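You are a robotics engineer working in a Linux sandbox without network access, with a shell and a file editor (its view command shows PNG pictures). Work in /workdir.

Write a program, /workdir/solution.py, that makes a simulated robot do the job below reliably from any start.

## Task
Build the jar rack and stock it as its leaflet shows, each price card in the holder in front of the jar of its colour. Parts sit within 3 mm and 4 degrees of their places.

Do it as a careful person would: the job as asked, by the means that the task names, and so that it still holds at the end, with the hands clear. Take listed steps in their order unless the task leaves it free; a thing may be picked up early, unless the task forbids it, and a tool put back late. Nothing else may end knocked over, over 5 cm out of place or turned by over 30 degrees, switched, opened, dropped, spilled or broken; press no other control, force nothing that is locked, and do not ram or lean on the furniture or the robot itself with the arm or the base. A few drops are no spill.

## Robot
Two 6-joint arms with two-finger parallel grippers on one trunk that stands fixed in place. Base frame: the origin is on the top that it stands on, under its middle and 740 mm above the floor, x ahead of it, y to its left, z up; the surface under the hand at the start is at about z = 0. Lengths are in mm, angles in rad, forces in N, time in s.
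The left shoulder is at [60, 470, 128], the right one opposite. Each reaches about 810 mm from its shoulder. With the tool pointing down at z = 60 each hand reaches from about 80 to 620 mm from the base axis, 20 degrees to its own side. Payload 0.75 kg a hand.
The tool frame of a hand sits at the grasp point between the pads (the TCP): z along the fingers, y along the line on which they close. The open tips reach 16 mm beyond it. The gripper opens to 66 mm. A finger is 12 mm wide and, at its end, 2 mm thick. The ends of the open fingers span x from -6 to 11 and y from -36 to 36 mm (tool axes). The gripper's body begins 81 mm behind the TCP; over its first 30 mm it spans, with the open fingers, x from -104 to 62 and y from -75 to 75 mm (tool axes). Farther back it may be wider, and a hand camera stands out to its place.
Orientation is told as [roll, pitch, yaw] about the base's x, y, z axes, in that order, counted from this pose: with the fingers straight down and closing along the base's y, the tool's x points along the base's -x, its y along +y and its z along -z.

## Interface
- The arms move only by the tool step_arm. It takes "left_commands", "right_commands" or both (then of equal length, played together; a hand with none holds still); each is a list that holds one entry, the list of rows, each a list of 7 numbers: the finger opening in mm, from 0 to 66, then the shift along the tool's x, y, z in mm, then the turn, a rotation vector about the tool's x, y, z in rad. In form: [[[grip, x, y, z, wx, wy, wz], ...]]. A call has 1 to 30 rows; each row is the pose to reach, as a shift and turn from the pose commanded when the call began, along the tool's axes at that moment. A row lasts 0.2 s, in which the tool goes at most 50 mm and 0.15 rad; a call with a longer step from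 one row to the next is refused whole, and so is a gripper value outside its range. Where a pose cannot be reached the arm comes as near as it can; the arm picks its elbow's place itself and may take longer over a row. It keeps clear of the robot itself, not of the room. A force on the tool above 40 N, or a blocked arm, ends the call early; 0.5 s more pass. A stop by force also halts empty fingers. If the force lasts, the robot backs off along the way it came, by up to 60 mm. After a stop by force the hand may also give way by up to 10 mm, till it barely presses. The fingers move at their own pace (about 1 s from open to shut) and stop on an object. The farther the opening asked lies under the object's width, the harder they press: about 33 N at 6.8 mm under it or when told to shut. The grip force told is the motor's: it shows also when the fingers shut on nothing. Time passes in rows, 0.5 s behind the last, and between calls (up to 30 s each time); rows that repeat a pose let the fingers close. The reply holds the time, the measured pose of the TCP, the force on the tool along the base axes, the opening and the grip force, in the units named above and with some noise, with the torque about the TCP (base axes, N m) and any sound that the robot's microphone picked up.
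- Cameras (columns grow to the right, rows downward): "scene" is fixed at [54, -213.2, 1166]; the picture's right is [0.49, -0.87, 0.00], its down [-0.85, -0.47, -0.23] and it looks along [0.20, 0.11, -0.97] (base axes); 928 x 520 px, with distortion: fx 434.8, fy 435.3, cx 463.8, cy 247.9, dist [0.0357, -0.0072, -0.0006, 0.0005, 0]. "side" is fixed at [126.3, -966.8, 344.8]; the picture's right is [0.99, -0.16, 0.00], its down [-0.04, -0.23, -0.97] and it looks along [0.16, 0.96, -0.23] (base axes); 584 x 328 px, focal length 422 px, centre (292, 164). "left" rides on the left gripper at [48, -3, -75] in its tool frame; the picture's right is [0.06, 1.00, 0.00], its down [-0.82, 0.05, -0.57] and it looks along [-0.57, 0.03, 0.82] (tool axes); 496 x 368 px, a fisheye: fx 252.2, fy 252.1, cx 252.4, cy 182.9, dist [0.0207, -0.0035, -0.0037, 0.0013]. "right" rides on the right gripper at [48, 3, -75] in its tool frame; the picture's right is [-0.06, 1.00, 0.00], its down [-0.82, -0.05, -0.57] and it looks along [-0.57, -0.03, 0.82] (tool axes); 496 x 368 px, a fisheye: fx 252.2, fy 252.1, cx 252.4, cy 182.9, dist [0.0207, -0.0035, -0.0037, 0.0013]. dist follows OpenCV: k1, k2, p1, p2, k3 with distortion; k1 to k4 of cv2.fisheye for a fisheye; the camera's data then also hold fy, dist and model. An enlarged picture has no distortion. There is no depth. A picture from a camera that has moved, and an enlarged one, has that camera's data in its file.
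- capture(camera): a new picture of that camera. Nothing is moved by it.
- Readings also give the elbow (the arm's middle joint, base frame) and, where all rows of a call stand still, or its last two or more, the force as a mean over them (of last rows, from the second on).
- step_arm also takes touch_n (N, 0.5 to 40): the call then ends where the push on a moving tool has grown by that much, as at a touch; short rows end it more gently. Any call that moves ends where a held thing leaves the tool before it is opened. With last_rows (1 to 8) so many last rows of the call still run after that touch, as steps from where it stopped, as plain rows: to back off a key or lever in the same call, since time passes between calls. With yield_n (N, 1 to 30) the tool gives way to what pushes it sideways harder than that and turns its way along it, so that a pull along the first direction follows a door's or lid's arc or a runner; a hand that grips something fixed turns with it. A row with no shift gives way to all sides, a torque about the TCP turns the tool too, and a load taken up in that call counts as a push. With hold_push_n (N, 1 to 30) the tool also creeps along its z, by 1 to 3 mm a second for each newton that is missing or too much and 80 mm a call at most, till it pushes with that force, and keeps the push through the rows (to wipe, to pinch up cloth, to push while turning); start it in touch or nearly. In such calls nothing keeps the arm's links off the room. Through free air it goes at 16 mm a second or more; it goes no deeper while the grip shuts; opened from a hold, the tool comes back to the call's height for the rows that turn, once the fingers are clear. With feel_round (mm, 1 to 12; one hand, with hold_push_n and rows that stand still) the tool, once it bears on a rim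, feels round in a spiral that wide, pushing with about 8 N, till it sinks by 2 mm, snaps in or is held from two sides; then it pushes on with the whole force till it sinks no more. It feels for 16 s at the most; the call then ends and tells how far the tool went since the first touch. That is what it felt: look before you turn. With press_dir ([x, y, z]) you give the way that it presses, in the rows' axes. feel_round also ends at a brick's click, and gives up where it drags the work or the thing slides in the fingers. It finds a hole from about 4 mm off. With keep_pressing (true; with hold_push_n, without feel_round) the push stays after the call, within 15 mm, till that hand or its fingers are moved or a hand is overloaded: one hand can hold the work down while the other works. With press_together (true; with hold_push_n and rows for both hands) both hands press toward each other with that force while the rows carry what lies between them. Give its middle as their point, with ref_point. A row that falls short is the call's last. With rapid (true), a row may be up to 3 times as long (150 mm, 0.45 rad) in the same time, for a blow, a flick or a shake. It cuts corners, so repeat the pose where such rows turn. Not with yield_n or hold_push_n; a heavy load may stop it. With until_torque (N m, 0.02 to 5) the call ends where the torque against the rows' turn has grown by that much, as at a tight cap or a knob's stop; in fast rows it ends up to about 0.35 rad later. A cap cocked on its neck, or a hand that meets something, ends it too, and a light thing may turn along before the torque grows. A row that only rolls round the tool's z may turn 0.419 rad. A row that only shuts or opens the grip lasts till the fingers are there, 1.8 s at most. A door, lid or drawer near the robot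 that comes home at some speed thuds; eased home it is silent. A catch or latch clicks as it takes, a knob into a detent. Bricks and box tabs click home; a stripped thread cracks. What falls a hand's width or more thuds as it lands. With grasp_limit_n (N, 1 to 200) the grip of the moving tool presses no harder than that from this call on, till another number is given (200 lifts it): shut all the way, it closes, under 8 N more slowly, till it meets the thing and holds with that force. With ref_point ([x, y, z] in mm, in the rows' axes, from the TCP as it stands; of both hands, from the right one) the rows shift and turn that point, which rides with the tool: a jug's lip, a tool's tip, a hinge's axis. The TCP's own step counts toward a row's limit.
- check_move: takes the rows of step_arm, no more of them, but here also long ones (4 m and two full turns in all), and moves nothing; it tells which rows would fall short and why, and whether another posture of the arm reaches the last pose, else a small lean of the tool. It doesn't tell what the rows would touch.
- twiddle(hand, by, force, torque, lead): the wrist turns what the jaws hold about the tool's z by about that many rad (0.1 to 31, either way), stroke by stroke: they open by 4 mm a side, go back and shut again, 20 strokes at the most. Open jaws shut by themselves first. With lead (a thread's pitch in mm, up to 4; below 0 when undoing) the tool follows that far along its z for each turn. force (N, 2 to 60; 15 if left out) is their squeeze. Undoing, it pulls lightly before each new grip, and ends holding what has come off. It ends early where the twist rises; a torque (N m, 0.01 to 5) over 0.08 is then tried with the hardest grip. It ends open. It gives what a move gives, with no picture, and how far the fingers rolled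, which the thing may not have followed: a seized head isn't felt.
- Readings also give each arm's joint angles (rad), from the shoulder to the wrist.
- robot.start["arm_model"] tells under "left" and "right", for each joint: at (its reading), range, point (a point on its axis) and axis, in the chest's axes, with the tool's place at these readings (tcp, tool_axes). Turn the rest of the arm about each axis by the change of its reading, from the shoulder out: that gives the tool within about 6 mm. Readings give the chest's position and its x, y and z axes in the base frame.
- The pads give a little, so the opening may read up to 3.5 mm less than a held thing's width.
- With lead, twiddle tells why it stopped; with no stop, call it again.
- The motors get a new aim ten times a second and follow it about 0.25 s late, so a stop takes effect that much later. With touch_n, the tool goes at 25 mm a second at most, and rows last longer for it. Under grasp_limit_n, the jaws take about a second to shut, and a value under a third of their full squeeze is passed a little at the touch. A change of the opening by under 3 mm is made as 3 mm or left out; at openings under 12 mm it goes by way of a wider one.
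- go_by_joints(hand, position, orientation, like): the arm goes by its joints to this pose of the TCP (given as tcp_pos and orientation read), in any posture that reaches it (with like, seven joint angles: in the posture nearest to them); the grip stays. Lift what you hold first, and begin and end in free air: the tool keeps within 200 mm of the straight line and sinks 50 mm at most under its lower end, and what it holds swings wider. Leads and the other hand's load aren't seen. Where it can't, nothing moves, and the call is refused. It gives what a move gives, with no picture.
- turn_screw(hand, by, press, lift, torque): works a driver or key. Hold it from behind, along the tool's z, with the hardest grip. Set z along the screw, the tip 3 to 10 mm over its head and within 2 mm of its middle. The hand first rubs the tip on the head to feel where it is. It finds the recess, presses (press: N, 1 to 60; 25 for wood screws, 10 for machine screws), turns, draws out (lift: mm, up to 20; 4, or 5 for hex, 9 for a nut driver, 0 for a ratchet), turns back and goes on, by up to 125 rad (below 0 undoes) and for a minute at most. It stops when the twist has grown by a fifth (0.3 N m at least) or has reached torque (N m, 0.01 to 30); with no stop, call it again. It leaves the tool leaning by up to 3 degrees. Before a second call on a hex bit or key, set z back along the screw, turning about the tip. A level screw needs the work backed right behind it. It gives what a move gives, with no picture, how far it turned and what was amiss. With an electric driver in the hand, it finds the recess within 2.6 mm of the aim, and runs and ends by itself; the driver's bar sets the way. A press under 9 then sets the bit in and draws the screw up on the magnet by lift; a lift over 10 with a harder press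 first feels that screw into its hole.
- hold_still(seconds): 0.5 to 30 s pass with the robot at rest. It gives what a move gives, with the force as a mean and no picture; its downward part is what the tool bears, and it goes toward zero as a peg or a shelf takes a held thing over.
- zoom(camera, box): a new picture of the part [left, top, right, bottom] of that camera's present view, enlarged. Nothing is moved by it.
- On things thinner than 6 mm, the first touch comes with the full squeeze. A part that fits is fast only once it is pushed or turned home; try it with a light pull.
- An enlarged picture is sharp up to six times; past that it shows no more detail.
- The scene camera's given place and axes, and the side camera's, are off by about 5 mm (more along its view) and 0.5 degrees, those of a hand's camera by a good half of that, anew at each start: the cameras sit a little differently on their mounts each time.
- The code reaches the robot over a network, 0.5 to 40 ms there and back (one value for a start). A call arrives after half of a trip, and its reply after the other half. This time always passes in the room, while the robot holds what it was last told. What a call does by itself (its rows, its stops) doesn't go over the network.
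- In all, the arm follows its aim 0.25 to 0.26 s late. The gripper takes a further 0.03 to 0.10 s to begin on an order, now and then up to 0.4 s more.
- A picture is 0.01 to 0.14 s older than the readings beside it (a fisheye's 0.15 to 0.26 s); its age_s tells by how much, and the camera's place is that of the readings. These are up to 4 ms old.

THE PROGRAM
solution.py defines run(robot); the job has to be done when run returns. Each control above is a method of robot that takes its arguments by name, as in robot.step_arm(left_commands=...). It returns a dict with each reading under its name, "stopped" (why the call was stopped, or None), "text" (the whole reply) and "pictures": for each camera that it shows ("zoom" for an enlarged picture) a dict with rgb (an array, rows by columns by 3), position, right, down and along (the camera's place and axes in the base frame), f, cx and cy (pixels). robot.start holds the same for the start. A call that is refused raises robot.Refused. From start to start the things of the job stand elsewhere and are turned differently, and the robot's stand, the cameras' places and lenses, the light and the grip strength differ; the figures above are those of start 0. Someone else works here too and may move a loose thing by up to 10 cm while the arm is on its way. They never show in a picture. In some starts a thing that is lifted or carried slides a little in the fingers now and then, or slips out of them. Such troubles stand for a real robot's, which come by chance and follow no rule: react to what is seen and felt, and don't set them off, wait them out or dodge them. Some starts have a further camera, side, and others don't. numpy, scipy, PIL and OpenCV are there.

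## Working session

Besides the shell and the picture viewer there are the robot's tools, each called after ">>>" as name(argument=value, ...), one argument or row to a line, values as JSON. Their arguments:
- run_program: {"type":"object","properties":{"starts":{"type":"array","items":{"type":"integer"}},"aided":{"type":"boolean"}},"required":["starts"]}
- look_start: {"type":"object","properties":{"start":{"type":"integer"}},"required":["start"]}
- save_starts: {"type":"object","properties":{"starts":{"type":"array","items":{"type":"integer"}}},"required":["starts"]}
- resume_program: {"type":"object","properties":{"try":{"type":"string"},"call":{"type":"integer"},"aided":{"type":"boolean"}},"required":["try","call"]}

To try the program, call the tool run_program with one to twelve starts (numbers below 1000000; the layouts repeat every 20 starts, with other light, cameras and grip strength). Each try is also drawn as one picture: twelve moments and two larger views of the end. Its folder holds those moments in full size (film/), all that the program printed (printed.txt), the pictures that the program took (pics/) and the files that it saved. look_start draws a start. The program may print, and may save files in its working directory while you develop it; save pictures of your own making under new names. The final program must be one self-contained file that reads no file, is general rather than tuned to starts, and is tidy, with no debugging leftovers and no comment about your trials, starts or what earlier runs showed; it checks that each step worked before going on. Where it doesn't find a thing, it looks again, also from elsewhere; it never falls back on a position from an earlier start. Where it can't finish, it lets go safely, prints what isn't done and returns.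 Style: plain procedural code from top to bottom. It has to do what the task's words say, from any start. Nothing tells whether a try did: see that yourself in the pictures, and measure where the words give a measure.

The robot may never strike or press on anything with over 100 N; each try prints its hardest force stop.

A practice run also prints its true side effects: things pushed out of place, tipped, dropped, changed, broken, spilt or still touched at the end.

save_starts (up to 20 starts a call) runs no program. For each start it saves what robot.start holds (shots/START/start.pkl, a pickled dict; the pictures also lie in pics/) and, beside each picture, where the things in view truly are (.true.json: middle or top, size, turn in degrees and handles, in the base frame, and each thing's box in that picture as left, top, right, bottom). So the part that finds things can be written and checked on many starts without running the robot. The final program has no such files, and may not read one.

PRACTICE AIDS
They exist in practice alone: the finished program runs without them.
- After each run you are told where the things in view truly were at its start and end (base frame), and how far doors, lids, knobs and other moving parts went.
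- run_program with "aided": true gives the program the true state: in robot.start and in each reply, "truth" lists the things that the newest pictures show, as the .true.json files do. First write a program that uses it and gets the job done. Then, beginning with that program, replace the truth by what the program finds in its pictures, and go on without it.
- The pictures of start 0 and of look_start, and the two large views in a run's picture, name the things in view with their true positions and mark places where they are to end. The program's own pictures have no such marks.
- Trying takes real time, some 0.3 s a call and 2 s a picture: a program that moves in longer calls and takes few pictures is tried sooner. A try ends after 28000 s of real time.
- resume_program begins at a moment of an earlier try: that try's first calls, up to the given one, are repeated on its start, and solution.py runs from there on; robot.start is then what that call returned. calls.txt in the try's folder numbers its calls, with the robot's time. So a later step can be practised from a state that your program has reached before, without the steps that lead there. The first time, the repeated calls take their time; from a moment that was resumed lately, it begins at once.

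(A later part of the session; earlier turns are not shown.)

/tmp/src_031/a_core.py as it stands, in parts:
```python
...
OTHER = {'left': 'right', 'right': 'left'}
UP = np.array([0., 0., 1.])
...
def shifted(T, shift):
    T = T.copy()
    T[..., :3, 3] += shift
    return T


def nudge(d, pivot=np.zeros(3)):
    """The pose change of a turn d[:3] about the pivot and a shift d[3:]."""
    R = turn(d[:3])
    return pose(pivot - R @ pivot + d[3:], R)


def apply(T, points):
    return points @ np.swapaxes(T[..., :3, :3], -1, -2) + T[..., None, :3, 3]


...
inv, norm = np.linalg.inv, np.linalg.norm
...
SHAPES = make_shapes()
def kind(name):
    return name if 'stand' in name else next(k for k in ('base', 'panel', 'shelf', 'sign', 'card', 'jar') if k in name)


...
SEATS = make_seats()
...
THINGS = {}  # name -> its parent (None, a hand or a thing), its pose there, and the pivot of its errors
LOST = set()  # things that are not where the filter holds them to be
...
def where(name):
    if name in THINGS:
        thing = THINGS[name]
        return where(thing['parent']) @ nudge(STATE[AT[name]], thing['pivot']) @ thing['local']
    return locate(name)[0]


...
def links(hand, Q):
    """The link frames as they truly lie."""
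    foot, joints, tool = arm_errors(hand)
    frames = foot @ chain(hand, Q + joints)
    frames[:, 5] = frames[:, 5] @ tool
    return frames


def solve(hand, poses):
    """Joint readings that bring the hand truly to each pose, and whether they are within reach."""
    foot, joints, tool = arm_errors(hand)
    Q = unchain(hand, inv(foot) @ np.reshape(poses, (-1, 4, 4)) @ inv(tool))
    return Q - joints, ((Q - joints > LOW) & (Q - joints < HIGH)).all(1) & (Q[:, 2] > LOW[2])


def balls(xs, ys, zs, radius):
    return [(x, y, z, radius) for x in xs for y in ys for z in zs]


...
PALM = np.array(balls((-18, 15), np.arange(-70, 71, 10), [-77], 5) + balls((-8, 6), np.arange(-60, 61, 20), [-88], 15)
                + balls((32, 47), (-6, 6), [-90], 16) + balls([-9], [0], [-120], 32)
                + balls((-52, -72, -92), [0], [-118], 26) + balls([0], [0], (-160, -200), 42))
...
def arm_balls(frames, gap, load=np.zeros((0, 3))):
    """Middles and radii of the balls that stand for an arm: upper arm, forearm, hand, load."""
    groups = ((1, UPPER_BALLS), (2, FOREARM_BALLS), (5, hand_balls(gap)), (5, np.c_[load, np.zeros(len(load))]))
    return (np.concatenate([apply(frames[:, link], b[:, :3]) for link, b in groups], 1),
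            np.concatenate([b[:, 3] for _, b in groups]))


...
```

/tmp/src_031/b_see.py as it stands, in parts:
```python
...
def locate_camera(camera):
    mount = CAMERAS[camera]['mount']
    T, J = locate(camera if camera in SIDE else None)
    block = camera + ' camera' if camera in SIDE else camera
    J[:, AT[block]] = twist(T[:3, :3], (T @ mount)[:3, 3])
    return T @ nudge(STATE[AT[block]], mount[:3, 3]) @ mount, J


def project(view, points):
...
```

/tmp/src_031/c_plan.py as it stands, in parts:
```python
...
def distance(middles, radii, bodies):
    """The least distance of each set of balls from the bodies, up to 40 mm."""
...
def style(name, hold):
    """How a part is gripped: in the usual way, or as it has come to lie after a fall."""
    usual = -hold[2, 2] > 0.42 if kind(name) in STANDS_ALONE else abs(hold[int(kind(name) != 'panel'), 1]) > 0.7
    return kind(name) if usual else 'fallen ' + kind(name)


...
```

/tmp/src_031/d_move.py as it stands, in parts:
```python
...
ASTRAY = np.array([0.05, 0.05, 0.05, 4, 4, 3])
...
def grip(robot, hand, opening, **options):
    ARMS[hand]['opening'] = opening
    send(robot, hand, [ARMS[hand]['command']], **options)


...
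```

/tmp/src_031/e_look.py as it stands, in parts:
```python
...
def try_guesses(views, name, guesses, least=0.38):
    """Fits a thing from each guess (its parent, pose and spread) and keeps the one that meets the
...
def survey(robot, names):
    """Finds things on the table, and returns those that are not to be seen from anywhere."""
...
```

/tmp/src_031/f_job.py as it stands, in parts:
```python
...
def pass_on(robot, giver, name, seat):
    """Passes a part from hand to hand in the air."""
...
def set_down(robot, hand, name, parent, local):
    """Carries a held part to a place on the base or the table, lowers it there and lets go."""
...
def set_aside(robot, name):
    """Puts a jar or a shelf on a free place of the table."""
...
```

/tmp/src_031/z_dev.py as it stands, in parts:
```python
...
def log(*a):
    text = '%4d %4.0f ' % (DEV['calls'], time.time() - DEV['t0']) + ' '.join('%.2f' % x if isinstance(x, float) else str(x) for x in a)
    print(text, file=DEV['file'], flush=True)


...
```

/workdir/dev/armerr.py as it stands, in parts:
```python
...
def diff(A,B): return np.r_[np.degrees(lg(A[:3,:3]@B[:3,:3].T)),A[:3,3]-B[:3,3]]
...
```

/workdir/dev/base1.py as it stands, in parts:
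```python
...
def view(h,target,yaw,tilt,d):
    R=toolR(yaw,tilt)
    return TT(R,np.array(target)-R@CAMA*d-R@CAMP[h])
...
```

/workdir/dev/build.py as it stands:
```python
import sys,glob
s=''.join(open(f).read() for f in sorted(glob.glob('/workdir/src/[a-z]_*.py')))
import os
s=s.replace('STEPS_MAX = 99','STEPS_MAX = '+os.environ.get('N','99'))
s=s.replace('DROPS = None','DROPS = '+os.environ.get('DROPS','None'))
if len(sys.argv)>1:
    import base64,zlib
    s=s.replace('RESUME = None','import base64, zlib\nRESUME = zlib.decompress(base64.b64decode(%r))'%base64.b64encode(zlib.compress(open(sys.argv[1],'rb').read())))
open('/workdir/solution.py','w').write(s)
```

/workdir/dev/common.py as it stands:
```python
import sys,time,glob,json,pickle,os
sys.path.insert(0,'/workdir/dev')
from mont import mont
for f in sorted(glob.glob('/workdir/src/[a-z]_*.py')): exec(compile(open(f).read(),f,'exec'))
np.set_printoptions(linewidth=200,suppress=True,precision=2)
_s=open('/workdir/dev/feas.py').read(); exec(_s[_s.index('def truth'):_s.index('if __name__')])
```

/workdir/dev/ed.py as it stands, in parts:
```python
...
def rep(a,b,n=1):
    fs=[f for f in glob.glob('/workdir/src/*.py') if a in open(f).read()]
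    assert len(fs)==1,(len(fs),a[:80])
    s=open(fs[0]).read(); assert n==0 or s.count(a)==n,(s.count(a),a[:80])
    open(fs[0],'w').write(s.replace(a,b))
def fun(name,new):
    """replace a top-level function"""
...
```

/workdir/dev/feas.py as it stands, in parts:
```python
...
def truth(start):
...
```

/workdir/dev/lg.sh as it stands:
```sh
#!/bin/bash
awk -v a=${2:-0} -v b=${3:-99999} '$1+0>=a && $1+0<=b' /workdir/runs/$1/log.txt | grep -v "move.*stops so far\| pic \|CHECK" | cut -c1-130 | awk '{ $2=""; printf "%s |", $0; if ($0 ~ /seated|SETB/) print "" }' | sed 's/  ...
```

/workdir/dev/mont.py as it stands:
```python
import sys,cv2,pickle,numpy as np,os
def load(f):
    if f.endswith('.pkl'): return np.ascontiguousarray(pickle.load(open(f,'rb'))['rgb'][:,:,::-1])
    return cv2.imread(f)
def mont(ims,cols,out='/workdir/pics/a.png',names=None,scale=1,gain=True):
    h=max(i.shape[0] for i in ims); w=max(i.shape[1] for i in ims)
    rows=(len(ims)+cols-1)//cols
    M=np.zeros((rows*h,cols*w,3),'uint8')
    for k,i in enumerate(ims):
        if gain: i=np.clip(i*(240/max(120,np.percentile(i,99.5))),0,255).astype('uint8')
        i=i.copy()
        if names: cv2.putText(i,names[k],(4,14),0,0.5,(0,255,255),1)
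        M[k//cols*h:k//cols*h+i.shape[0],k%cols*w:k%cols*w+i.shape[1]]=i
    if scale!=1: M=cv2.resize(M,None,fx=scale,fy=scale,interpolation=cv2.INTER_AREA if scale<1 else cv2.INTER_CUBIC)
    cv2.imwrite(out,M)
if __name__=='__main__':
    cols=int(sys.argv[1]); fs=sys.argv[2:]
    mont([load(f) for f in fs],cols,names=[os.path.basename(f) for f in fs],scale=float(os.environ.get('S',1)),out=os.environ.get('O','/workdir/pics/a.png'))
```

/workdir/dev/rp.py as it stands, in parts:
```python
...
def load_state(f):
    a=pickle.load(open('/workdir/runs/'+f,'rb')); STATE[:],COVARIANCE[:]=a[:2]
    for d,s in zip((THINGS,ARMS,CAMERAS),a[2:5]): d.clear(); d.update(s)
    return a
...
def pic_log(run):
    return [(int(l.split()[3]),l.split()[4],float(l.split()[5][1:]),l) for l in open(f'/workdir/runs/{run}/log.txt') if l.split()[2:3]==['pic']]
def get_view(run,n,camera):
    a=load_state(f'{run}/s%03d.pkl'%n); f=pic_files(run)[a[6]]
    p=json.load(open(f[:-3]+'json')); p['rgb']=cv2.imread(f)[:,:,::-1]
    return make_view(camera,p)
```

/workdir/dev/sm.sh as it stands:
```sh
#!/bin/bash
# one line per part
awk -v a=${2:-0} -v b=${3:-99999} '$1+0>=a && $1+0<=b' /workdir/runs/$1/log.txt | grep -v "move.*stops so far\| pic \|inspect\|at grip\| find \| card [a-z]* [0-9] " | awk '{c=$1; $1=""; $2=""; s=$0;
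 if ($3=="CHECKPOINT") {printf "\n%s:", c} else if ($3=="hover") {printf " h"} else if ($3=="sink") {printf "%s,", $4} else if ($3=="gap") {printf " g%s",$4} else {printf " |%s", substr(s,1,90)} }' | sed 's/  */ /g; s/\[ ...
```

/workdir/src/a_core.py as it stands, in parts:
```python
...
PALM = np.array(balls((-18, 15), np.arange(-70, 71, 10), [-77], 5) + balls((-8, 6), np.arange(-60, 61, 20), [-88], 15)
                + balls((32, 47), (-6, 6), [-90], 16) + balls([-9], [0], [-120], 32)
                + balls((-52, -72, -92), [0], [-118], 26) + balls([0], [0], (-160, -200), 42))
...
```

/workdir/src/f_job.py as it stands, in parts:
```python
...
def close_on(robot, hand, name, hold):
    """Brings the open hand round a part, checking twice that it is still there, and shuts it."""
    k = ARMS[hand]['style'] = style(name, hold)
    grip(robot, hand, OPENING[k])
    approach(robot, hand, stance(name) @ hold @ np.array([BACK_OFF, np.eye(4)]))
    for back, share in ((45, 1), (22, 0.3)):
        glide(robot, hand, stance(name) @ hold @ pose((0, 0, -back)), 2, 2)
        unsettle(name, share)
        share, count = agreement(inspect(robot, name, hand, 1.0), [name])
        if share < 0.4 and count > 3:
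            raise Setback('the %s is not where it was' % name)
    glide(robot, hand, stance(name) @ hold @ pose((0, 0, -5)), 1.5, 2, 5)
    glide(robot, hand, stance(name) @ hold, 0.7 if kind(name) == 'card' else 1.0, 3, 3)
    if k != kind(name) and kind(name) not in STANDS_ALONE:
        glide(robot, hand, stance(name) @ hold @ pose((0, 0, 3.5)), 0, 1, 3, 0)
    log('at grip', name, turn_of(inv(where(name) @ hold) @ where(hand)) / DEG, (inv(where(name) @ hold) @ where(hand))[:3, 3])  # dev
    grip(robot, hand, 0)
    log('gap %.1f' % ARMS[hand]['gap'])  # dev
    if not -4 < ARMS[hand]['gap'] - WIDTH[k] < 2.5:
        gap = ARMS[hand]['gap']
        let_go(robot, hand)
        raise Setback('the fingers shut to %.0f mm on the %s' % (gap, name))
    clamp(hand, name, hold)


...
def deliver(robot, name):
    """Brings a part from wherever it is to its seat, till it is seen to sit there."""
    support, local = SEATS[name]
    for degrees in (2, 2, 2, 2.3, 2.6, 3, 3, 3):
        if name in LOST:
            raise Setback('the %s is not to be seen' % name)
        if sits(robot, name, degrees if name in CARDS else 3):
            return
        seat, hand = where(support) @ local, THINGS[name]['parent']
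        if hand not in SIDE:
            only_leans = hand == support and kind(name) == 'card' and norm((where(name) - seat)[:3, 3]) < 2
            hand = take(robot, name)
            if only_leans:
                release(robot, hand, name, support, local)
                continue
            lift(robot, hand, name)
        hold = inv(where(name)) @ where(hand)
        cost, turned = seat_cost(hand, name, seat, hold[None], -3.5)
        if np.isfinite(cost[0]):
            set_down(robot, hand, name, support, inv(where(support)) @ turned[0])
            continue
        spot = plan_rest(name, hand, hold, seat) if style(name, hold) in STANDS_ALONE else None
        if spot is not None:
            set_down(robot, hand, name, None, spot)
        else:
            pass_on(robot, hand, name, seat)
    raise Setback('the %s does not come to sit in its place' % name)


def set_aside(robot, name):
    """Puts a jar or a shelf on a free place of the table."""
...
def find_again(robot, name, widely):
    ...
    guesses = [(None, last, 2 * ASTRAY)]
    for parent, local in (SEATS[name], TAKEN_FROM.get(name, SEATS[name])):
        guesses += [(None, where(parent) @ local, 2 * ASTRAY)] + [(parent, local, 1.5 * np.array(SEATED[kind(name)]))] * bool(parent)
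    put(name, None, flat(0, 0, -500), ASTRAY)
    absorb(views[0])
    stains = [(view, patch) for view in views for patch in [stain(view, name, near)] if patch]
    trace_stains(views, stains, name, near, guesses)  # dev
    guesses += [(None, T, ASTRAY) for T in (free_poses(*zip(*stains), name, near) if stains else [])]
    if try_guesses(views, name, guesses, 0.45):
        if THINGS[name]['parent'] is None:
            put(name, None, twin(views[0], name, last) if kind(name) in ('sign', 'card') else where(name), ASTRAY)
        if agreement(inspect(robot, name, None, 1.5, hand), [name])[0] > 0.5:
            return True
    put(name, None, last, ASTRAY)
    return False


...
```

```bash
cd /workdir && for r in 42 50 52 55 59; do echo "== $r"; bash dev/sm.sh 031_start$r | grep "SETBACK\|SLID" | cut -c1-1100; done; for r in 44 46 51 58 61; do echo "== $r"; bash dev/sm.sh 031_start$r | grep "SETBACK\|SLID" | cut -c1-500; done
```

```text
== 42
620: | plan red jar 2.23 right [0. 0. 43.] g39.4 h4.3,4.6,r4.7, h4.3,4.4,r4.4, h4.8,4.9,r4.8, h4.2,4.3,r4.9, h4.0,4.3,r4.6, h4.1,4.2,r4.9, | SETBACK the red jar does not go into its place deliver h5.6,6.0, h5.9,6.1, h5.9,5.9, h5.2,5.5, h5.4,5.6, h5.2,5.3, | SETBACK the red jar does not go into its place deliver h4.3,4.3,r4.2, h4.0,4.1,r4.5, h4.8,3.8,r4.0, h3.6,3.8,r4.2, h3.9,4.3,r4.3, h3.6,3.6,r3.8, | SETBACK the red jar does not go into its place deliver h4.3,4.0,r4.0, h3.9,3.7,r4.1, h1.0, | S 0.86 47.60 [1.9 -1. 0.1] [-0.1 1.3 0.]
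== 50
619: | plan red jar 0.26 right [0.9 -1.6 42.8] g39.6 | SLID left 0.44 [9.9 0.8 51.6] [0.2 -2.5 -0.] [6.4 0.1 -8.] h1.3,1.1, | S 0.81 85.20 [0.4 0.7 0.] [-0.4 0.5 -0.4]
723: | S .71 99.40 [1. -0.2 -0.] [-0.1 0.1 -0.5] | S 0.28 9.60 [0.1 0.2 0.] [0.1 0. -0.] | SETBACK the purple jar is not to be seen in its place sits | found purple jar True shelf 2 [184.4 -101.8 110.3] 0.96 | S 0.78 50.80 [0.6 -0.6 0.] [0. 0.6 -0.] | S 0.85 59.40 [0.7 -0. -0.] [-0.4 -0.5 -0.1] | S 0.62 27.40 [0.8 -0.6 0.] [0.3 -0.1 -0.2] | S 0.77 75.00 [-0. -0.7 0.1] [0.8 0.1 0.7] | S 0.80 66.00 [-0.1 -0.7 -0.1] [0.2 -0.3 -0.2] | S 0.65 36.60 [0.3 -0.2 0.] [0.2 0.2 0.4] | S 0.83 66.00 [-0.2 -0.1 -0.1] [-0.5 -0.1 -0.3] | S 0.53 59.40 [-2.2 -0.4 0.] [-0.1 0.3 -0.5] | S 0.72 34.60 [-0.3 -0.2 0.1] [-0.2 0.1 0.2] | S 0.77 57.60 [0.2 -0.3 -0.2] [0.1 -0.1 0.1] | S 0.73 64.40 [0.3 -0.4 0.1] [-0.3 0. 0.] | S 0.63 64.40 [-2.7 -0.4 -0.1] [-0.2 0.2 0.3] | END robot 1116 s, cpu 94 s
== 52
723: | S .77 232.60 [0.2 0.1 -0.1] [-0.1 -0.6 0.3] | S 0.71 43.40 [1.1 0. 0.] [-1. 0.4 -0.2] | S 0.85 19.80 [-0.4 -0.2 0.] [-0.7 0.5 -0.7] | S 0.70 10.20 [0.5 -0.4 0.] [-0.6 -0.6 0.1] | S 0.71 60.40 [0.8 0.3 0.2] [-0.8 -0.3 -0.2] | S 0.88 53.20 [1. -0. 0.] [-0.1 0.7 -0.3] | S 0.83 76.00 [0.6 -0.4 0.1] [-0.2 1.2 -0.4] | S 0.74 57.20 [-0.2 -0. 0.2] [0.1 0. 0.1] | S 0.84 65.20 [-0.9 0.2 0.1] [0.3 -0.3 0.] | S 0.79 47.20 [-0.6 0.3 0.1] [0.4 -0. 0.3] | S 0.85 82.00 [2.8 -0. 0.] [0.1 -0.1 0.3] | S 0.85 81.40 [3.3 0. -0.1] [0.2 -0.2 0.4] | S 0.15 49.60 [0.2 0.7 0.] [0.5 -0.1 0.8] | SETBACK the green card is not to be seen in its place sits | found green card True shelf 1 [192.9 -108. 55.4] 4.07 | S 0.85 81.00 [4.3 0.4 0.] [0.3 -0.1 0.5] | plan yellow jar 2.18 right [-0.5 0.8 55.9] g39.4 h1.0, | S 0.74 191.60 [3.5 0.2 -0.1] [0.3 0.1 0.4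] | plan yellow card 2.52 right [-2.7 0. 40.5] g0.3 | S 0.81 55.60 [-0.9 0.4 -0.] [0.2 0.1 -0.7] | plan yellow jar 1.74 right [-1.3 1.3 42.8] g39.4 h1.6,0.3, | S 0.79 77.60 [-1.4 -0.5 0.1] [1.1 -0.7 0.2] | plan green jar 1.89 right [0. 2.7 42.5] g39.8 h1.0, | 
== 55
691: | plan blue jar 1.77 right [-3. 1.8 42.1] g39.5 | SLID scene 0.51 [-21.1 -0.5 39.4] [0.4 8. 0.3] [0.8 0.1 0.9] h1.5,0.1, | S 0.73 88.80 [0.6 1. 0.] [-0.5 0.4 0.6]
793: | plan green jar 0.78 right [-0.7 2.6 42.5] | SETBACK the green jar is not where it was take | moved ['green jar'] | plan green jar 1.06 right [-1.3 2.3 42.5] g39.5 h2.5,1.4, | S 0.79 54.40 [0.3 0.1 0.] [0.4 0.1 -0.]
== 59
147: | plan shelf 1 2.71 right [4.3 0. 17.6] g57.1 | SETBACK no free way for the left hand park h8.9,0.9, | S 0.91 253.20 [0.1 0.2 0.2] [0.7 -0.4 0.9]
371: | plan red card 0.81 right [0. 0. 41.] g0.5 | SLID left 0.46 [-17.7 0.5 40.2] [-0.2 25.4 0.1] [-0.6 0.1 -3.5] h5.1, | S 0.82 112.40 [-2.1 -0.1 0.1] [-0.2 0.1 0.2] | plan red card 0.83 right [0. 0. 41.] g0.5 | S 0.70 104.80 [0.1 -0.1 0.1] [-0.2 0.4 0.3]
651: | plan yellow jar 1.02 right [-0.5 1.8 42.8] g39.6 | SETBACK the yellow jar is not where it should be in the hand deliver h2.0,0.2, | S 0.79 97.60 [-1.3 0.7 -0.] [-0.9 -0.8 0.3]
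== 44
== 46
== 51
== 58
== 61
```

```bash
cd /workdir && cat > dev/tt.py <<'E'
import pickle,sys
tr=pickle.load(open('/workdir/runs/%s/truth.pkl'%sys.argv[1],'rb'))
last=None
for c,n,t in tr:
    s=[(x['centre'],x['yaw'],x['tilt']) for x in t if x['name']==sys.argv[2]]
    if s!=last and s and int(sys.argv[3])<=c<=int(sys.argv[4]): print(c,*s,end=' | ')
    last=s
print()
E
python3 dev/tt.py 031_start42 "red sweet jar" 620 800 | sed 's/\.0//g' | cut -c1-3500; bash dev/lg.sh 031_start42 620 690 | cut -c1-2500; python3 dev/tt.py 031_start42 "jar rack base" 600 900 | sed 's/\.0//g' | cut -c1-600
```

```text
632 ([321, -335, 30], -95, 0) | 633 ([320, -335, 47], -95, 0) | 634 ([321, -334, 109], -94, 0) | 635 ([366, 36, 243], -160, 28) | 636 ([327, -14, 151], -177, 1) | 639 ([327, -13, 97], -177, 0) | 642 ([327, -11, 93], -177, 2) | 643 ([326, -12, 94], -177, 3) | 644 ([326, -11, 94], -177, 2) | 646 ([328, -11, 89], -177, 3) | 647 ([328, -10, 90], -177, 3) | 649 ([328, -9, 101], -177, 3) | 650 ([326, -11, 96], -177, 2) | 651 ([326, -12, 94], -177, 2) | 652 ([327, -13, 95], -177, 2) | 653 ([327, -12, 95], -177, 2) | 654 ([326, -11, 95], -177, 2) | 655 ([327, -11, 89], -177, 3) | 656 ([327, -11, 90], -177, 3) | 657 ([326, -10, 90], -177, 3) | 658 ([326, -10, 97], -177, 3) | 659 ([326, -10, 96], -177, 3) | 660 ([328, -11, 93], -176, 2) | 661 ([327, -11, 93], -177, 2) | 662 ([328, -10, 90], -177, 3) | 663 ([328, -9, 90], -177, 3) | 664 ([329, -11, 90], -177, 3) | 665 ([329, -11, 95], -177, 3) | 666 ([327, -11, 95], -177, 3) | 667 ([326, -11, 94], -177, 2) | 669 ([325, -10, 89], -177, 2) | 670 ([326, -10, 89], -177, 3) | 671 ([326, -10, 90], -177, 3) | 672 ([326, -10, 96], -177, 3) | 673 ([325, -12, 94], -177, 2) | 674 ([327, -13, 94], -176, 2) | 675 ([328, -13, 96], -177, 2) | 676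 ([328, -12, 95], -177, 2) | 677 ([328, -12, 94], -177, 2) | 678 ([328, -13, 89], -177, 2) | 679 ([329, -12, 90], -177, 3) | 681 ([328, -12, 95], -177, 3) | 682 ([328, -10, 93], -177, 2) | 683 ([329, -9, 94], -177, 2) | 684 ([327, -11, 94], -177, 2) | 685 ([327, -10, 95], -177, 2) | 686 ([327, -9, 95], -177, 2) | 687 ([327, -9, 89], -177, 2) | 688 ([328, -9, 89], -177, 3) | 689 ([328, -9, 90], -177, 3) | 690 ([327, -11, 147], -176, 2) | 693 ([328, -10, 148], 168, 2) | 695 ([328, -9, 96], 168, 4) | 697 ([328, -9, 95], 168, 4) | 698 ([329, -9, 95], 168, 4) | 699 ([329, -8, 91], 168, 4) | 700 ([329, -8, 92], 168, 5) | 701 ([329, -9, 97], 168, 5) | 702 ([328, -11, 96], 168, 4) | 703 ([328, -10, 94], 168, 4) | 704 ([328, -11, 95], 168, 4) | 705 ([327, -11, 96], 168, 4) | 706 ([328, -11, 95], 168, 4) | 707 ([328, -8, 91], 168, 5) | 708 ([328, -8, 92], 168, 5) | 709 ([328, -9, 96], 168, 5) | 710 ([328, -9, 95], 168, 4) | 711 ([329, -10, 95], 168, 4) | 712 ([331, -9, 95], 168, 4) | 714 ([329, -9, 94], 168, 4) | 715 ([330, -9, 92], 168, 5) | 717 ([329, -10, 96], 168, 5) | 718 ([327, -8, 95], 168, 4) | 720 ([328, -9, 95], 168, 4) | 721 ([329, -8, 91], 168, 4) | 722 ([329, -8, 91], 168, 5) | 723 ([328, -9, 94], 168, 4) | 724 ([329, -11, 95], 168, 4) | 725 ([329, -11, 91], 168, 4) | 726 ([329, -10, 91], 168, 4) | 727 ([329, -10, 97], 168, 4) | 728 ([330, -9, 95], 168, 4) | 729 ([330, -8, 91], 168, 4) | 731 ([328, -10, 147], 168, 4) | 734 ([328, -9, 148], -162, 4) | 737 ([327, -10, 99], -161, 3) | 740 ([327, -11, 93], -161, 3) | 741 ([328, -9, 96], -161, 3) | 742 ([328, -11, 94], -162, 3) | 743 ([328, -12, 94], -162, 3) | 744 ([327, -10, 95], -161, 3) | 745 ([328, -9, 90], -161, 3) | 747 ([329, -9, 90], -162, 4) | 748 ([329, -9, 96], -162, 4) | 749 ([329, -10, 96], -162, 3) | 750 ([327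, -11, 95], -161, 3) | 751 ([327, -11, 94], -162, 3) | 752 ([329, -10, 90], -161, 4) | 754 ([328, -10, 90], -162, 4) | 755 ([328, -11, 96], -161, 4) | 756 ([328, -11, 95], -161, 3) | 757 ([328, -9, 95], -161, 3) | 758 ([329, -9, 94], -162, 3) | 759 ([329, -11, 95], -161, 3) | 760 ([328, -9, 95], -161, 3) | 761 ([329, -9, 90], -161, 3) | 764 ([328, -10, 97], -161, 3) | 765 ([328, -10, 98], -161, 3) | 766 ([327, -10, 95], -161, 3) | 767 ([327, -10, 89], -161, 3) | 768 ([327, -9, 89], -161, 3) | 769 ([327,
622 plan red jar 2.23 right [ 0. 0. 43.] |626 i[0.8, 40.6] [0.6 0.3 0.5] |629 i[0.7, 38.6] [0.6 0.3 0.4] |631 at grip red jar [ 0.1 0.1 -0. ] [ 0.1 -0.5 -0.5] |632 gap 39.4 |638 i[0.8, 29.0] [0.5 0.8 0.2] |641 i[0.8, 29.2] [0.4 0.6 0.2] |645 hover 8.9 [-0.1 0.3] |646 sink 4.3 [ 0.8 -1.4] |647 sink 4.6 [ 1.3 -1.8] |648 sink r4.7 [ 1. -1.4] |654 hover 10.0 [0.1 0.2] |655 sink 4.3 [-0.1 -0.1] |656 sink 4.4 [ 0.3 -0.4] |657 sink r4.4 [1.5 0.8] |661 hover 8.3 [-0. -0.7] |662 sink 4.8 [ 1.5 -2.2] |663 sink 4.9 [ 2. -2.] |664 sink r4.8 [ 0.4 -3.2] |668 hover 9.1 [0.7 0.7] |669 sink 4.2 [1.3 1.3] |670 sink 4.3 [1.5 0.6] |671 sink r4.9 [1.3 0.4] |677 hover 9.3 [-1. -1.2] |678 sink 4.0 [-1.6 -1.7] |679 sink 4.3 [-1. -1.9] |680 sink r4.6 [-1. -2.2] |686 hover 9.6 [ 2.2 -0.5] |687 sink 4.1 [ 2. -0.7] |688 sink 4.2 [ 2.2 -1.4] |689 sink r4.9 [ 2.5 -1.4] |690 SETBACK the red jar does not go into its place deliver |
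```

```bash
cd /workdir && python3 dev/tt.py 031_start42 "red sweet jar" 769 1100 | sed 's/\.0//g' | cut -c1-1500; python3 dev/tt.py 031_start42 "jar rack base" 0 1100 | sed 's/\.0//g' | cut -c1-600;  python3 dev/tt.py 031_start42 "red price card" 600 1100 | sed 's/\.0//g' | cut -c1-600; grep -n " pic " runs/031_start42/log.txt | awk '$2>=636 && $2<=700' | cut -c1-200
```

```text
769 ([327, -9, 90], -161, 4) | 770 ([327, -10, 95], -161, 3) | 771 ([329, -11, 96], -161, 3) | 772 ([329, -13, 94], -161, 3) | 773 ([328, -12, 94], -161, 3) | 774 ([329, -11, 95], -161, 3) | 775 ([329, -11, 90], -161, 4) | 776 ([329, -10, 90], -161, 4) | 777 ([330, -11, 90], -162, 4) | 778 ([329, -12, 96], -162, 4) | 779 ([328, -9, 96], -161, 3) | 781 ([328, -8, 95], -161, 3) | 783 ([328, -9, 93], -161, 3) | 784 ([328, -9, 89], -161, 3) | 787 ([328, -12, 146], -162, 3) | 790 ([328, -11, 148], 169, 3) | 793 ([329, -11, 100], 168, 3) | 795 ([329, -11, 94], 168, 3) | 796 ([329, -10, 94], 169, 3) | 797 ([329, -10, 90], 169, 4) | 798 ([328, -10, 90], 169, 3) | 799 ([327, -9, 90], 168, 4) | 800 ([327, -10, 98], 168, 4) | 801 ([326, -11, 95], 168, 3) | 802 ([327, -12, 95], 169, 3) | 803 ([328, -12, 95], 169, 3) | 804 ([329, -10, 95], 169, 3) | 805 ([328, -11, 95], 169, 3) | 806 ([328, -11, 90], 169, 3) | 807 ([328, -10, 90], 169, 3) | 808 ([329, -12, 90], 168, 4) | 809 ([328, -12, 96], 168, 4) | 810 ([329, -12, 96], 168, 3) | 811 ([330, -11, 95], 169, 3) | 812 ([329, -10, 95], 169, 3) | 813 ([327, -10, 87], 169, 3) | 814 ([327, -10, 88], 169, 3) | 815 ([328, -11, 86], 172, 0) | 
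1 ([245, -20, 15], 157, 0) | 
646 ([337, 15, 73], 158, 0) | 647 ([338, 15, 73], 158, 0) | 648 ([338, 16, 73], 158, 0) | 662 ([338, 16, 73], 157, 0) | 687 ([338, 16, 73], 158, 0) | 761 ([339, 16, 73], 158, 0) | 769 ([339, 16, 73], 157, 0) | 776 ([339, 16, 73], 158, 0) | 777 ([339, 16, 73], 157, 0) | 
459: 637  900    pic 234 left f1144 panel2 0.80/21 signst 0.77/15 base 0.70/7 shelf2 0.87/39 shelf1 0.94/16 purplejar 0.90/5 redjar 0.93/4 purplecard 0.76/8 redcard 0.94/12
460: 638  901    pic 235 right f211 panelst 0.72/29 panel2 0.59/13 signst 0.82/36 shelf2 0.74/34 shelf1 0.78/43 purplejar 0.87/27 redjar 0.76/25 purplecard 0.79/24 pinkcard 0.71/13 yellowcard 0.48/8 g
462: 640  905    pic 236 left f1008 panel2 0.84/12 signst 0.80/42 base 0.65/46 shelf2 0.81/21 shelf1 0.88/92 redjar 0.89/3 redcard 0.86/27 yellowcard 0.93/35
463: 641  907    pic 237 right f252 panelst 0.73/51 panel2 0.88/8 signst 0.88/34 shelf2 0.35/76 shelf1 0.72/32 redjar 0.74/26 purplecard 0.53/51 pinkcard 0.85/11
490: 691  990    pic 238 scene f418 panelst 0.76/40 panel1 0.40/14 panel2 0.00/5 cardst 0.64/29 signst 0.70/26 sign 0.34/43 base 0.70/64 shelf2 0.61/32 shelf1 0.45/36 greencard 0.00/5
491: 692  992    pic 239 scene f1910 panel1 0.89/36 panel2 0.77/21 cardst 0.82/26 signst 0.84/75 sign 0.69/76 base 0.85/197 shelf2 0.74/89 shelf1 0.70/103 purplejar 0.36/5 bluejar 0.79/12 greenjar 0.9
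492: 694  996    pic 240 right f252 panelst 0.67/65 panel1 0.91/4 panel2 0.81/15 cardst 0.65/17 signst 0.88/30 shelf2 0.71/50 shelf1 0.80/78 purplejar 0.14/19 redjar 0.77/24 purplecard 0.76/30 pinkcar
494: 696  999    pic 241 left f1000 panel2 0.84/10 signst 0.82/51 base 0.67/40 shelf2 0.86/17 shelf1 0.87/85 redjar 0.92/4 redcard 0.86/26 yellowcard 0.93/34
495: 697 1000    pic 242 right f252 panelst 0.77/80 signst 0.78/12 shelf2 0.29/76 shelf1 0.78/44 redjar 0.83/24 purplecard 0.61/47 pinkcard 0.80/15 yellowcard 0.38/18 greencard 0.69/4
```

```bash
cd /workdir/dev && cat > t47.py <<'E'
from rp import *
for n in (237,242):
    a=load_state('031_start42/s%03d.pkl'%n)
    name,hand='red jar','right'
    seat=where('shelf 1')@SEATS[name][1]
    T=where(name); H=shifted(where(hand),seat[:3,3]-T[:3,3])
    print('hand in base',inv(where('base'))@H)
    Q=solve(hand,H)[0]
    m,r=arm_balls(links(hand,Q),39.6)
    for th in THINGS:
        if th==name: continue
        d=distance(m[0][:,None],np.zeros(1),[(SHAPES[th],where(th))])-r
        d[d>=40-r-1e-6]=99
        i=d.argmin()
        if d[i]<12: print(th,d[i].round(1),apply(inv(H),m[0][i][None]),r[i])
E
OMP_NUM_THREADS=1 python3 t47.py; cd ..; S=1 python3 dev/mont.py 3 runs/031_start42/v23[4567].jpg runs/031_start42/v24[12].jpg
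```

```text
hand in base [[  0.     1.    -0.01 -72.43]
 [  1.    -0.     0.01 -39.96]
 [  0.01  -0.01  -1.    96.49]
 [  0.     0.     0.     1.  ]]
purple jar 1.9 [[ 47.  -6. -90.]] 16.0
purple card 10.0 [[ 14.  -33.8 -50. ]] 13.0
hand in base [[  0.26   0.97  -0.04 -73.89]
 [  0.96  -0.26  -0.06 -43.09]
 [ -0.06  -0.02  -1.    96.38]
 [  0.     0.     0.     1.  ]]
shelf 2 8.8 [[  7.  -32.8 -35. ]] 12.0
purple jar -1.9 [[ 47.  -6. -90.]] 16.0
purple card 0.4 [[ 14.  -33.8 -50. ]] 13.0
red card 11.7 [[-5.  23.8 -1. ]] 4.5
```

View /workdir/pics/a.png

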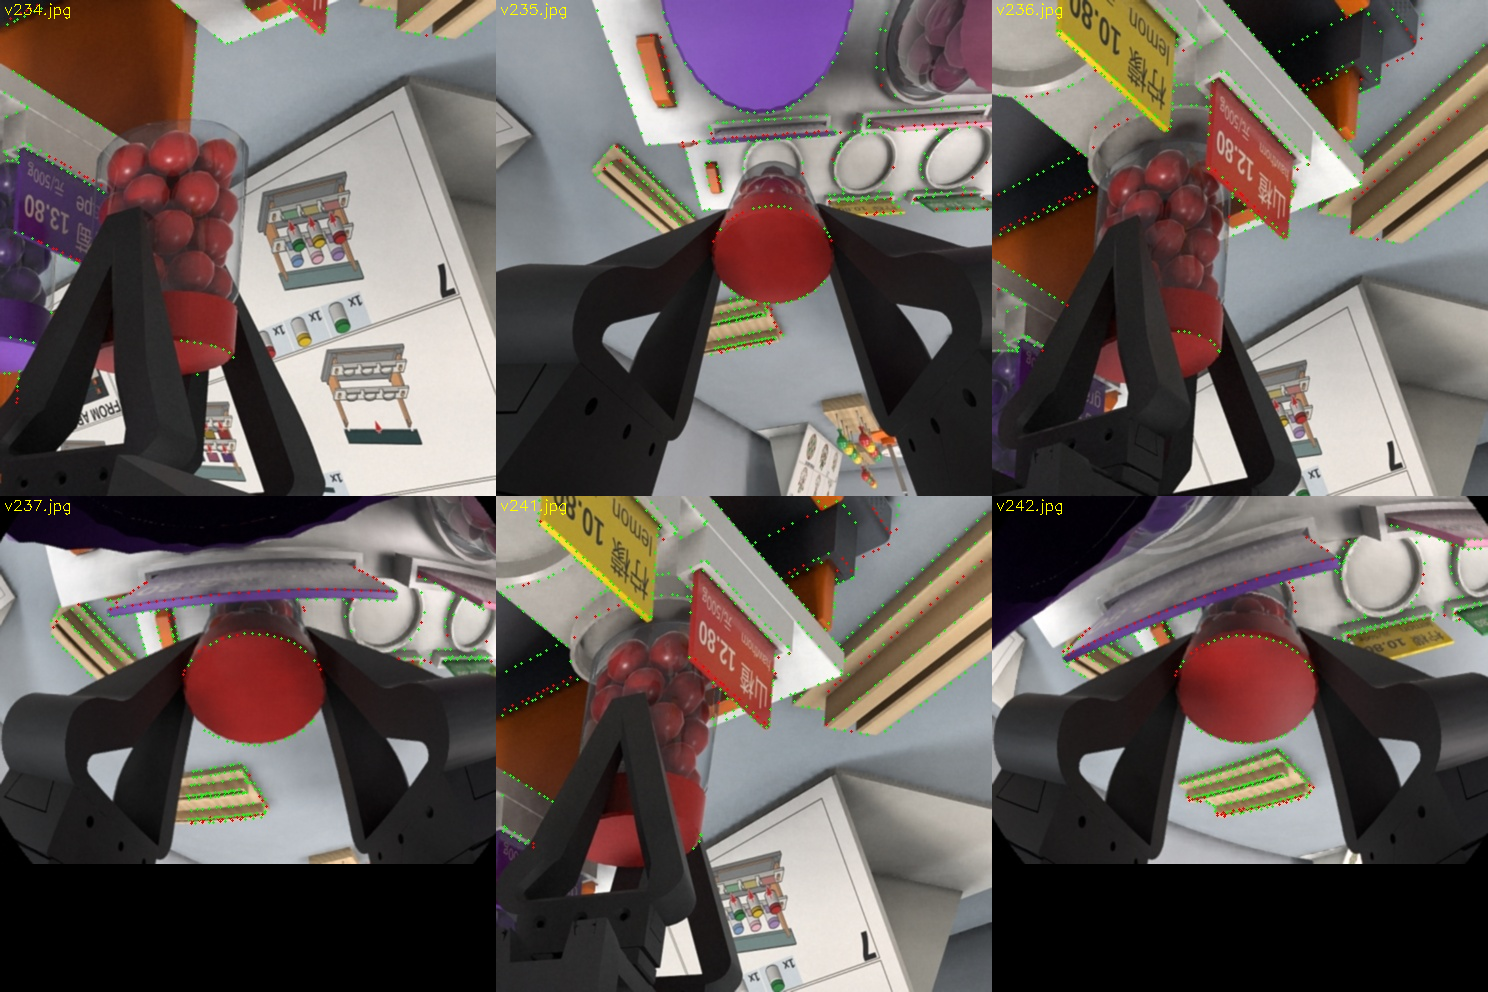

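```bash
cd /workdir && cat dev/feas2.py; ls dev
```

```text
from common import *
def log(*a): pass
for s in (map(int,sys.argv[1:]) if len(sys.argv)>1 else range(20)):
    t0=time.time()
    st=pickle.load(open(f'/workdir/shots/{s}/start.pkl','rb')); begin(st); STATE[:]=0
    tr=truth(s)
    for n,T in tr.items(): put(n,None,T,[1]*6)
    NEIGHBOUR[1,3]=max(385,hull_of(*THINGS)[:,1].max()+40)
    line=''
    for n,(sup,local) in SEATS.items():
        if n not in THINGS: put(n,sup,local,[1]*6); line+=' %s?'%n[:3]; continue
        seat=where(sup)@local
        cost,hand,hold=plan_take(n,where(n),seat,*GRIPS[kind(n)])
        tag=''
        if np.isfinite(cost):
            c,_=seat_cost(hand,n,seat,hold[None],-3.5)
            if not np.isfinite(c[0]):
                if kind(n) in STANDS_ALONE: tag='R' if plan_rest(n,hand,hold,seat) is not None else 'R!'
                else: tag='P'
        line+=' %s%s%.0f%s'%(kind(n)[:2],hand[0].upper() if hand else '-',cost,tag.lower())
        put(n,sup,local,[1]*6)
    print(s,line,'%.0fs'%(time.time()-t0),flush=True)
armerr.py
armerr2.py
ba.pkl
ba.py
ba2.py
base0.py
base1.py
build.py
chk.py
common.py
crop.py
ed.py
fake.py
feas.py
feas2.py
guard.py
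jid.py
lay.py
lg.sh
mont.py
ortho.py
probe.py
rect.py
rect2.py
rp.py
s001.pkl
s002.pkl
slid.py
sm.sh
t1.py
t10.py
t11.py
t12.py
t13.py
t14.py
t2.py
t3.py
t4.py
t45.py
t46.py
t47.py
t5.py
t9.py
tdet.py
tf.py
tf2.py
th.py
tilt.py
tilt2.py
tt.py
v001.jpg
v002.jpg
vis0.py
```

```bash
cd /workdir/dev && cat > t48.py <<'E'
from rp import *
res=[]
for run in ('031_start40','031_start44','031_start59','031_start46'):
    for n,cam,f,l in pic_log(run):
        if cam=='scene': continue
        try: a=load_state(f'{run}/s%03d.pkl'%n)
        except Exception: continue
        o=OTHER[cam]; H=where(o); C=locate_camera(cam)[0]
        p=apply(H,np.array([[48,0,-75.]]))[0]; d=p-C[:3,3]
        if d@C[:3,2]/norm(d)>0.6 and abs(d@H[:3,1])/norm(d)>0.9 and norm(d)<330:
            res.append((-abs(d@H[:3,1])/norm(d),run,n,cam,norm(d)))
ims=[]
for _,run,n,cam,d in sorted(res):
    v=get_view(run,n,cam); H=where(OTHER[cam])
    u=project(v,apply(H,np.array([[48,0,-75.]])))[0]; s=v['f']/d
    if (u<25*s).any() or (u>v['size']-25*s).any(): continue
    print(run,n,cam,d,_,v['f'])
    # rectify into the tool's xz plane
    X,Z=np.meshgrid(np.arange(-40,110,.3),np.arange(-150,0,.3))
    P=apply(H,np.stack([X,0*X,Z],-1).reshape(-1,3)).reshape(*X.shape,3)
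    im=cv2.remap(v['image'],np.float32(project(v,P)),None,cv2.INTER_CUBIC)[:,:,::-1]
    im=np.ascontiguousarray((np.clip(im/200,0,1)**0.6*255).astype('uint8'))
    for x,y,z,r in PALM:
        if abs(y)<12: cv2.circle(im,(int((x+40)/.3),int((z+150)/.3)),int(r/.3),(0,255,0),1)
    cv2.circle(im,(int(88/.3),int(75/.3)),3,(0,0,255),-1)
    ims.append(im)
    if len(ims)==6: break
mont(ims,3,out='/workdir/pics/a.png')
E
OMP_NUM_THREADS=1 python3 t48.py
```

```text
031_start40 75 left 218.54737580293556 -0.9854678590259975 260.7
031_start59 77 left 201.19829194101357 -0.9163606869162055 276.4
031_start59 82 left 201.80424614378614 -0.9115114269054999 369.5
031_start59 79 left 202.04019987637486 -0.9025744989469355 315.7
```

View /workdir/pics/a.png

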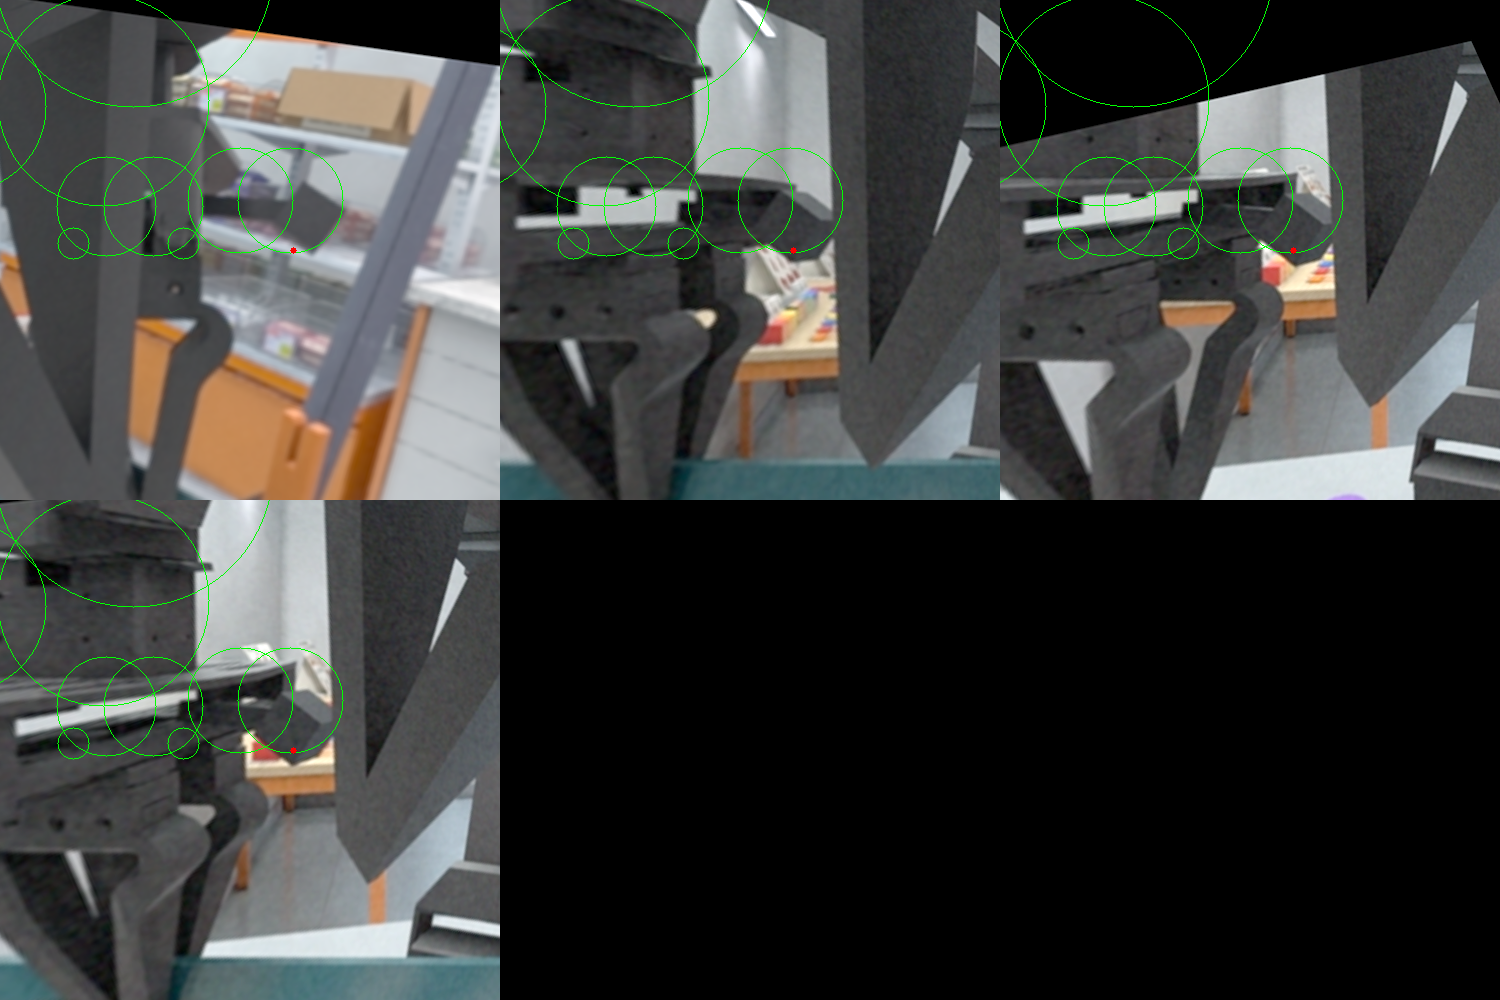

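```bash
cd /workdir && cat dev/ed.py && cat > /tmp/x.py <<'E'
from ed import *
rep("""+ balls((32, 47), (-6, 6), [-90], 16) + balls([-9], [0], [-120], 32)""",
    """+ balls((32, 47), (-6, 6), [-90], 16) + balls([52], (-8, 8), [-79], 10) + balls([-9], [0], [-120], 32)""")
fun('twin', '''def shades(view, T, points):
    """The colours that the view shows at some points of a thing, as logarithms."""
    return np.log(cv2.remap(view['image'], np.float32(project(view, apply(T, points)))[None], None, cv2.INTER_LINEAR)[0] + 10)


def twin(view, name, last):
    """Of the poses in which a sign or a card has the same outline, the one whose plain strip (free of
    notches and print) shows plain in the view, and whose foot has moved least."""
    bounds, T = SHAPES[name]['bounds'], where(name)
    xs, zs = (np.r_[-136:-108, 108:136], (48, 51)) if name == 'sign' else (range(-20, 21), (4, 7, 10))
    strip, foot = np.array(list(itertools.product(xs, [0], zs))), bounds * [1, 0, 0]

    def cost(T):
        return 1000 * shades(view, T, strip).std(0).mean() + 0.3 * norm(apply(T, foot) - apply(last, foot)) - 30 * T[2, 2]

    return min([T] + [T @ nudge(np.r_[np.pi * axis, 0, 0, 0], bounds.mean(0)) for axis in np.eye(3)], key=cost)


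def tell_faces(views, name):
    """Fits a shelf anew, the other way up, if the face that shows does not agree: only its underside is plain."""
    T, lines = where(name), np.array([(x, y, 4) for y in range(-16, 17, 8) for x in range(-100, 101, 4)])
    plain = np.percentile([np.abs(np.diff(shades(view, T, lines).mean(1))) for view in views], 75) < 0.025
    log('plain', plain, '%.3f' % np.percentile([np.abs(np.diff(shades(view, T, lines).mean(1))) for view in views], 75))  # dev
    if plain == (T[:3, 2] @ (views[-1]['T'] - T)[:3, 3] > 0):
        try_guesses(views, name, [(None, T @ nudge(np.r_[np.pi * axis, 0, 0, 0], UP * 4), ASTRAY) for axis in np.eye(3)[:2]])
''')
rep("""    if try_guesses(views, name, guesses, 0.45):
        if THINGS[name]['parent'] is None:
""", """    if try_guesses(views, name, guesses, 0.45):
        if kind(name) == 'shelf':
            tell_faces(views, name)
        if THINGS[name]['parent'] is None:
""")
rep("""        if spot is not None:
            set_down(robot, hand, name, None, spot)
        else:
            pass_on(robot, hand, name, seat)
""", """        if spot is not None:
            set_down(robot, hand, name, None, spot)
            continue
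        pass_on(robot, hand, name, seat)
        if style(name, hold) == 'fallen shelf':  # its front can only be told from above
            set_aside(robot, name)
            LOST.update(survey(robot, [name]))
""")
rep("""    grip(robot, hand, 0)
""", """    grip(robot, hand, 0, grasp_limit_n=4 if k == 'fallen card' else 200)
""")
E
PYTHONPATH=dev python3 /tmp/x.py && python3 dev/build.py && cd dev && cat common.py | head -30
```

```text
import glob
def rep(a,b,n=1):
    fs=[f for f in glob.glob('/workdir/src/*.py') if a in open(f).read()]
    assert len(fs)==1,(len(fs),a[:80])
    s=open(fs[0]).read(); assert n==0 or s.count(a)==n,(s.count(a),a[:80])
    open(fs[0],'w').write(s.replace(a,b))
def fun(name,new):
    """replace a top-level function"""
    import re
    for f in glob.glob('/workdir/src/[a-y]_*.py'):
        s=open(f).read(); m=re.search(r'^def %s\(.*?(?=^\S|\Z)'%name,s.replace('\n\n\n','\n\n\n'),re.S|re.M) if ('\ndef %s('%name) in s else None
        if m:
            i=s.index('\ndef %s('%name)+1; j=s.find('\n\n\n',i); j=len(s)-1 if j<0 else j
            open(f,'w').write(s[:i]+new.strip('\n')+s[j:] if new else s[:i-2]+s[j+1:]); return
    raise KeyError(name)
import sys,time,glob,json,pickle,os
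sys.path.insert(0,'/workdir/dev')
from mont import mont
for f in sorted(glob.glob('/workdir/src/[a-z]_*.py')): exec(compile(open(f).read(),f,'exec'))
np.set_printoptions(linewidth=200,suppress=True,precision=2)
_s=open('/workdir/dev/feas.py').read(); exec(_s[_s.index('def truth'):_s.index('if __name__')])
```

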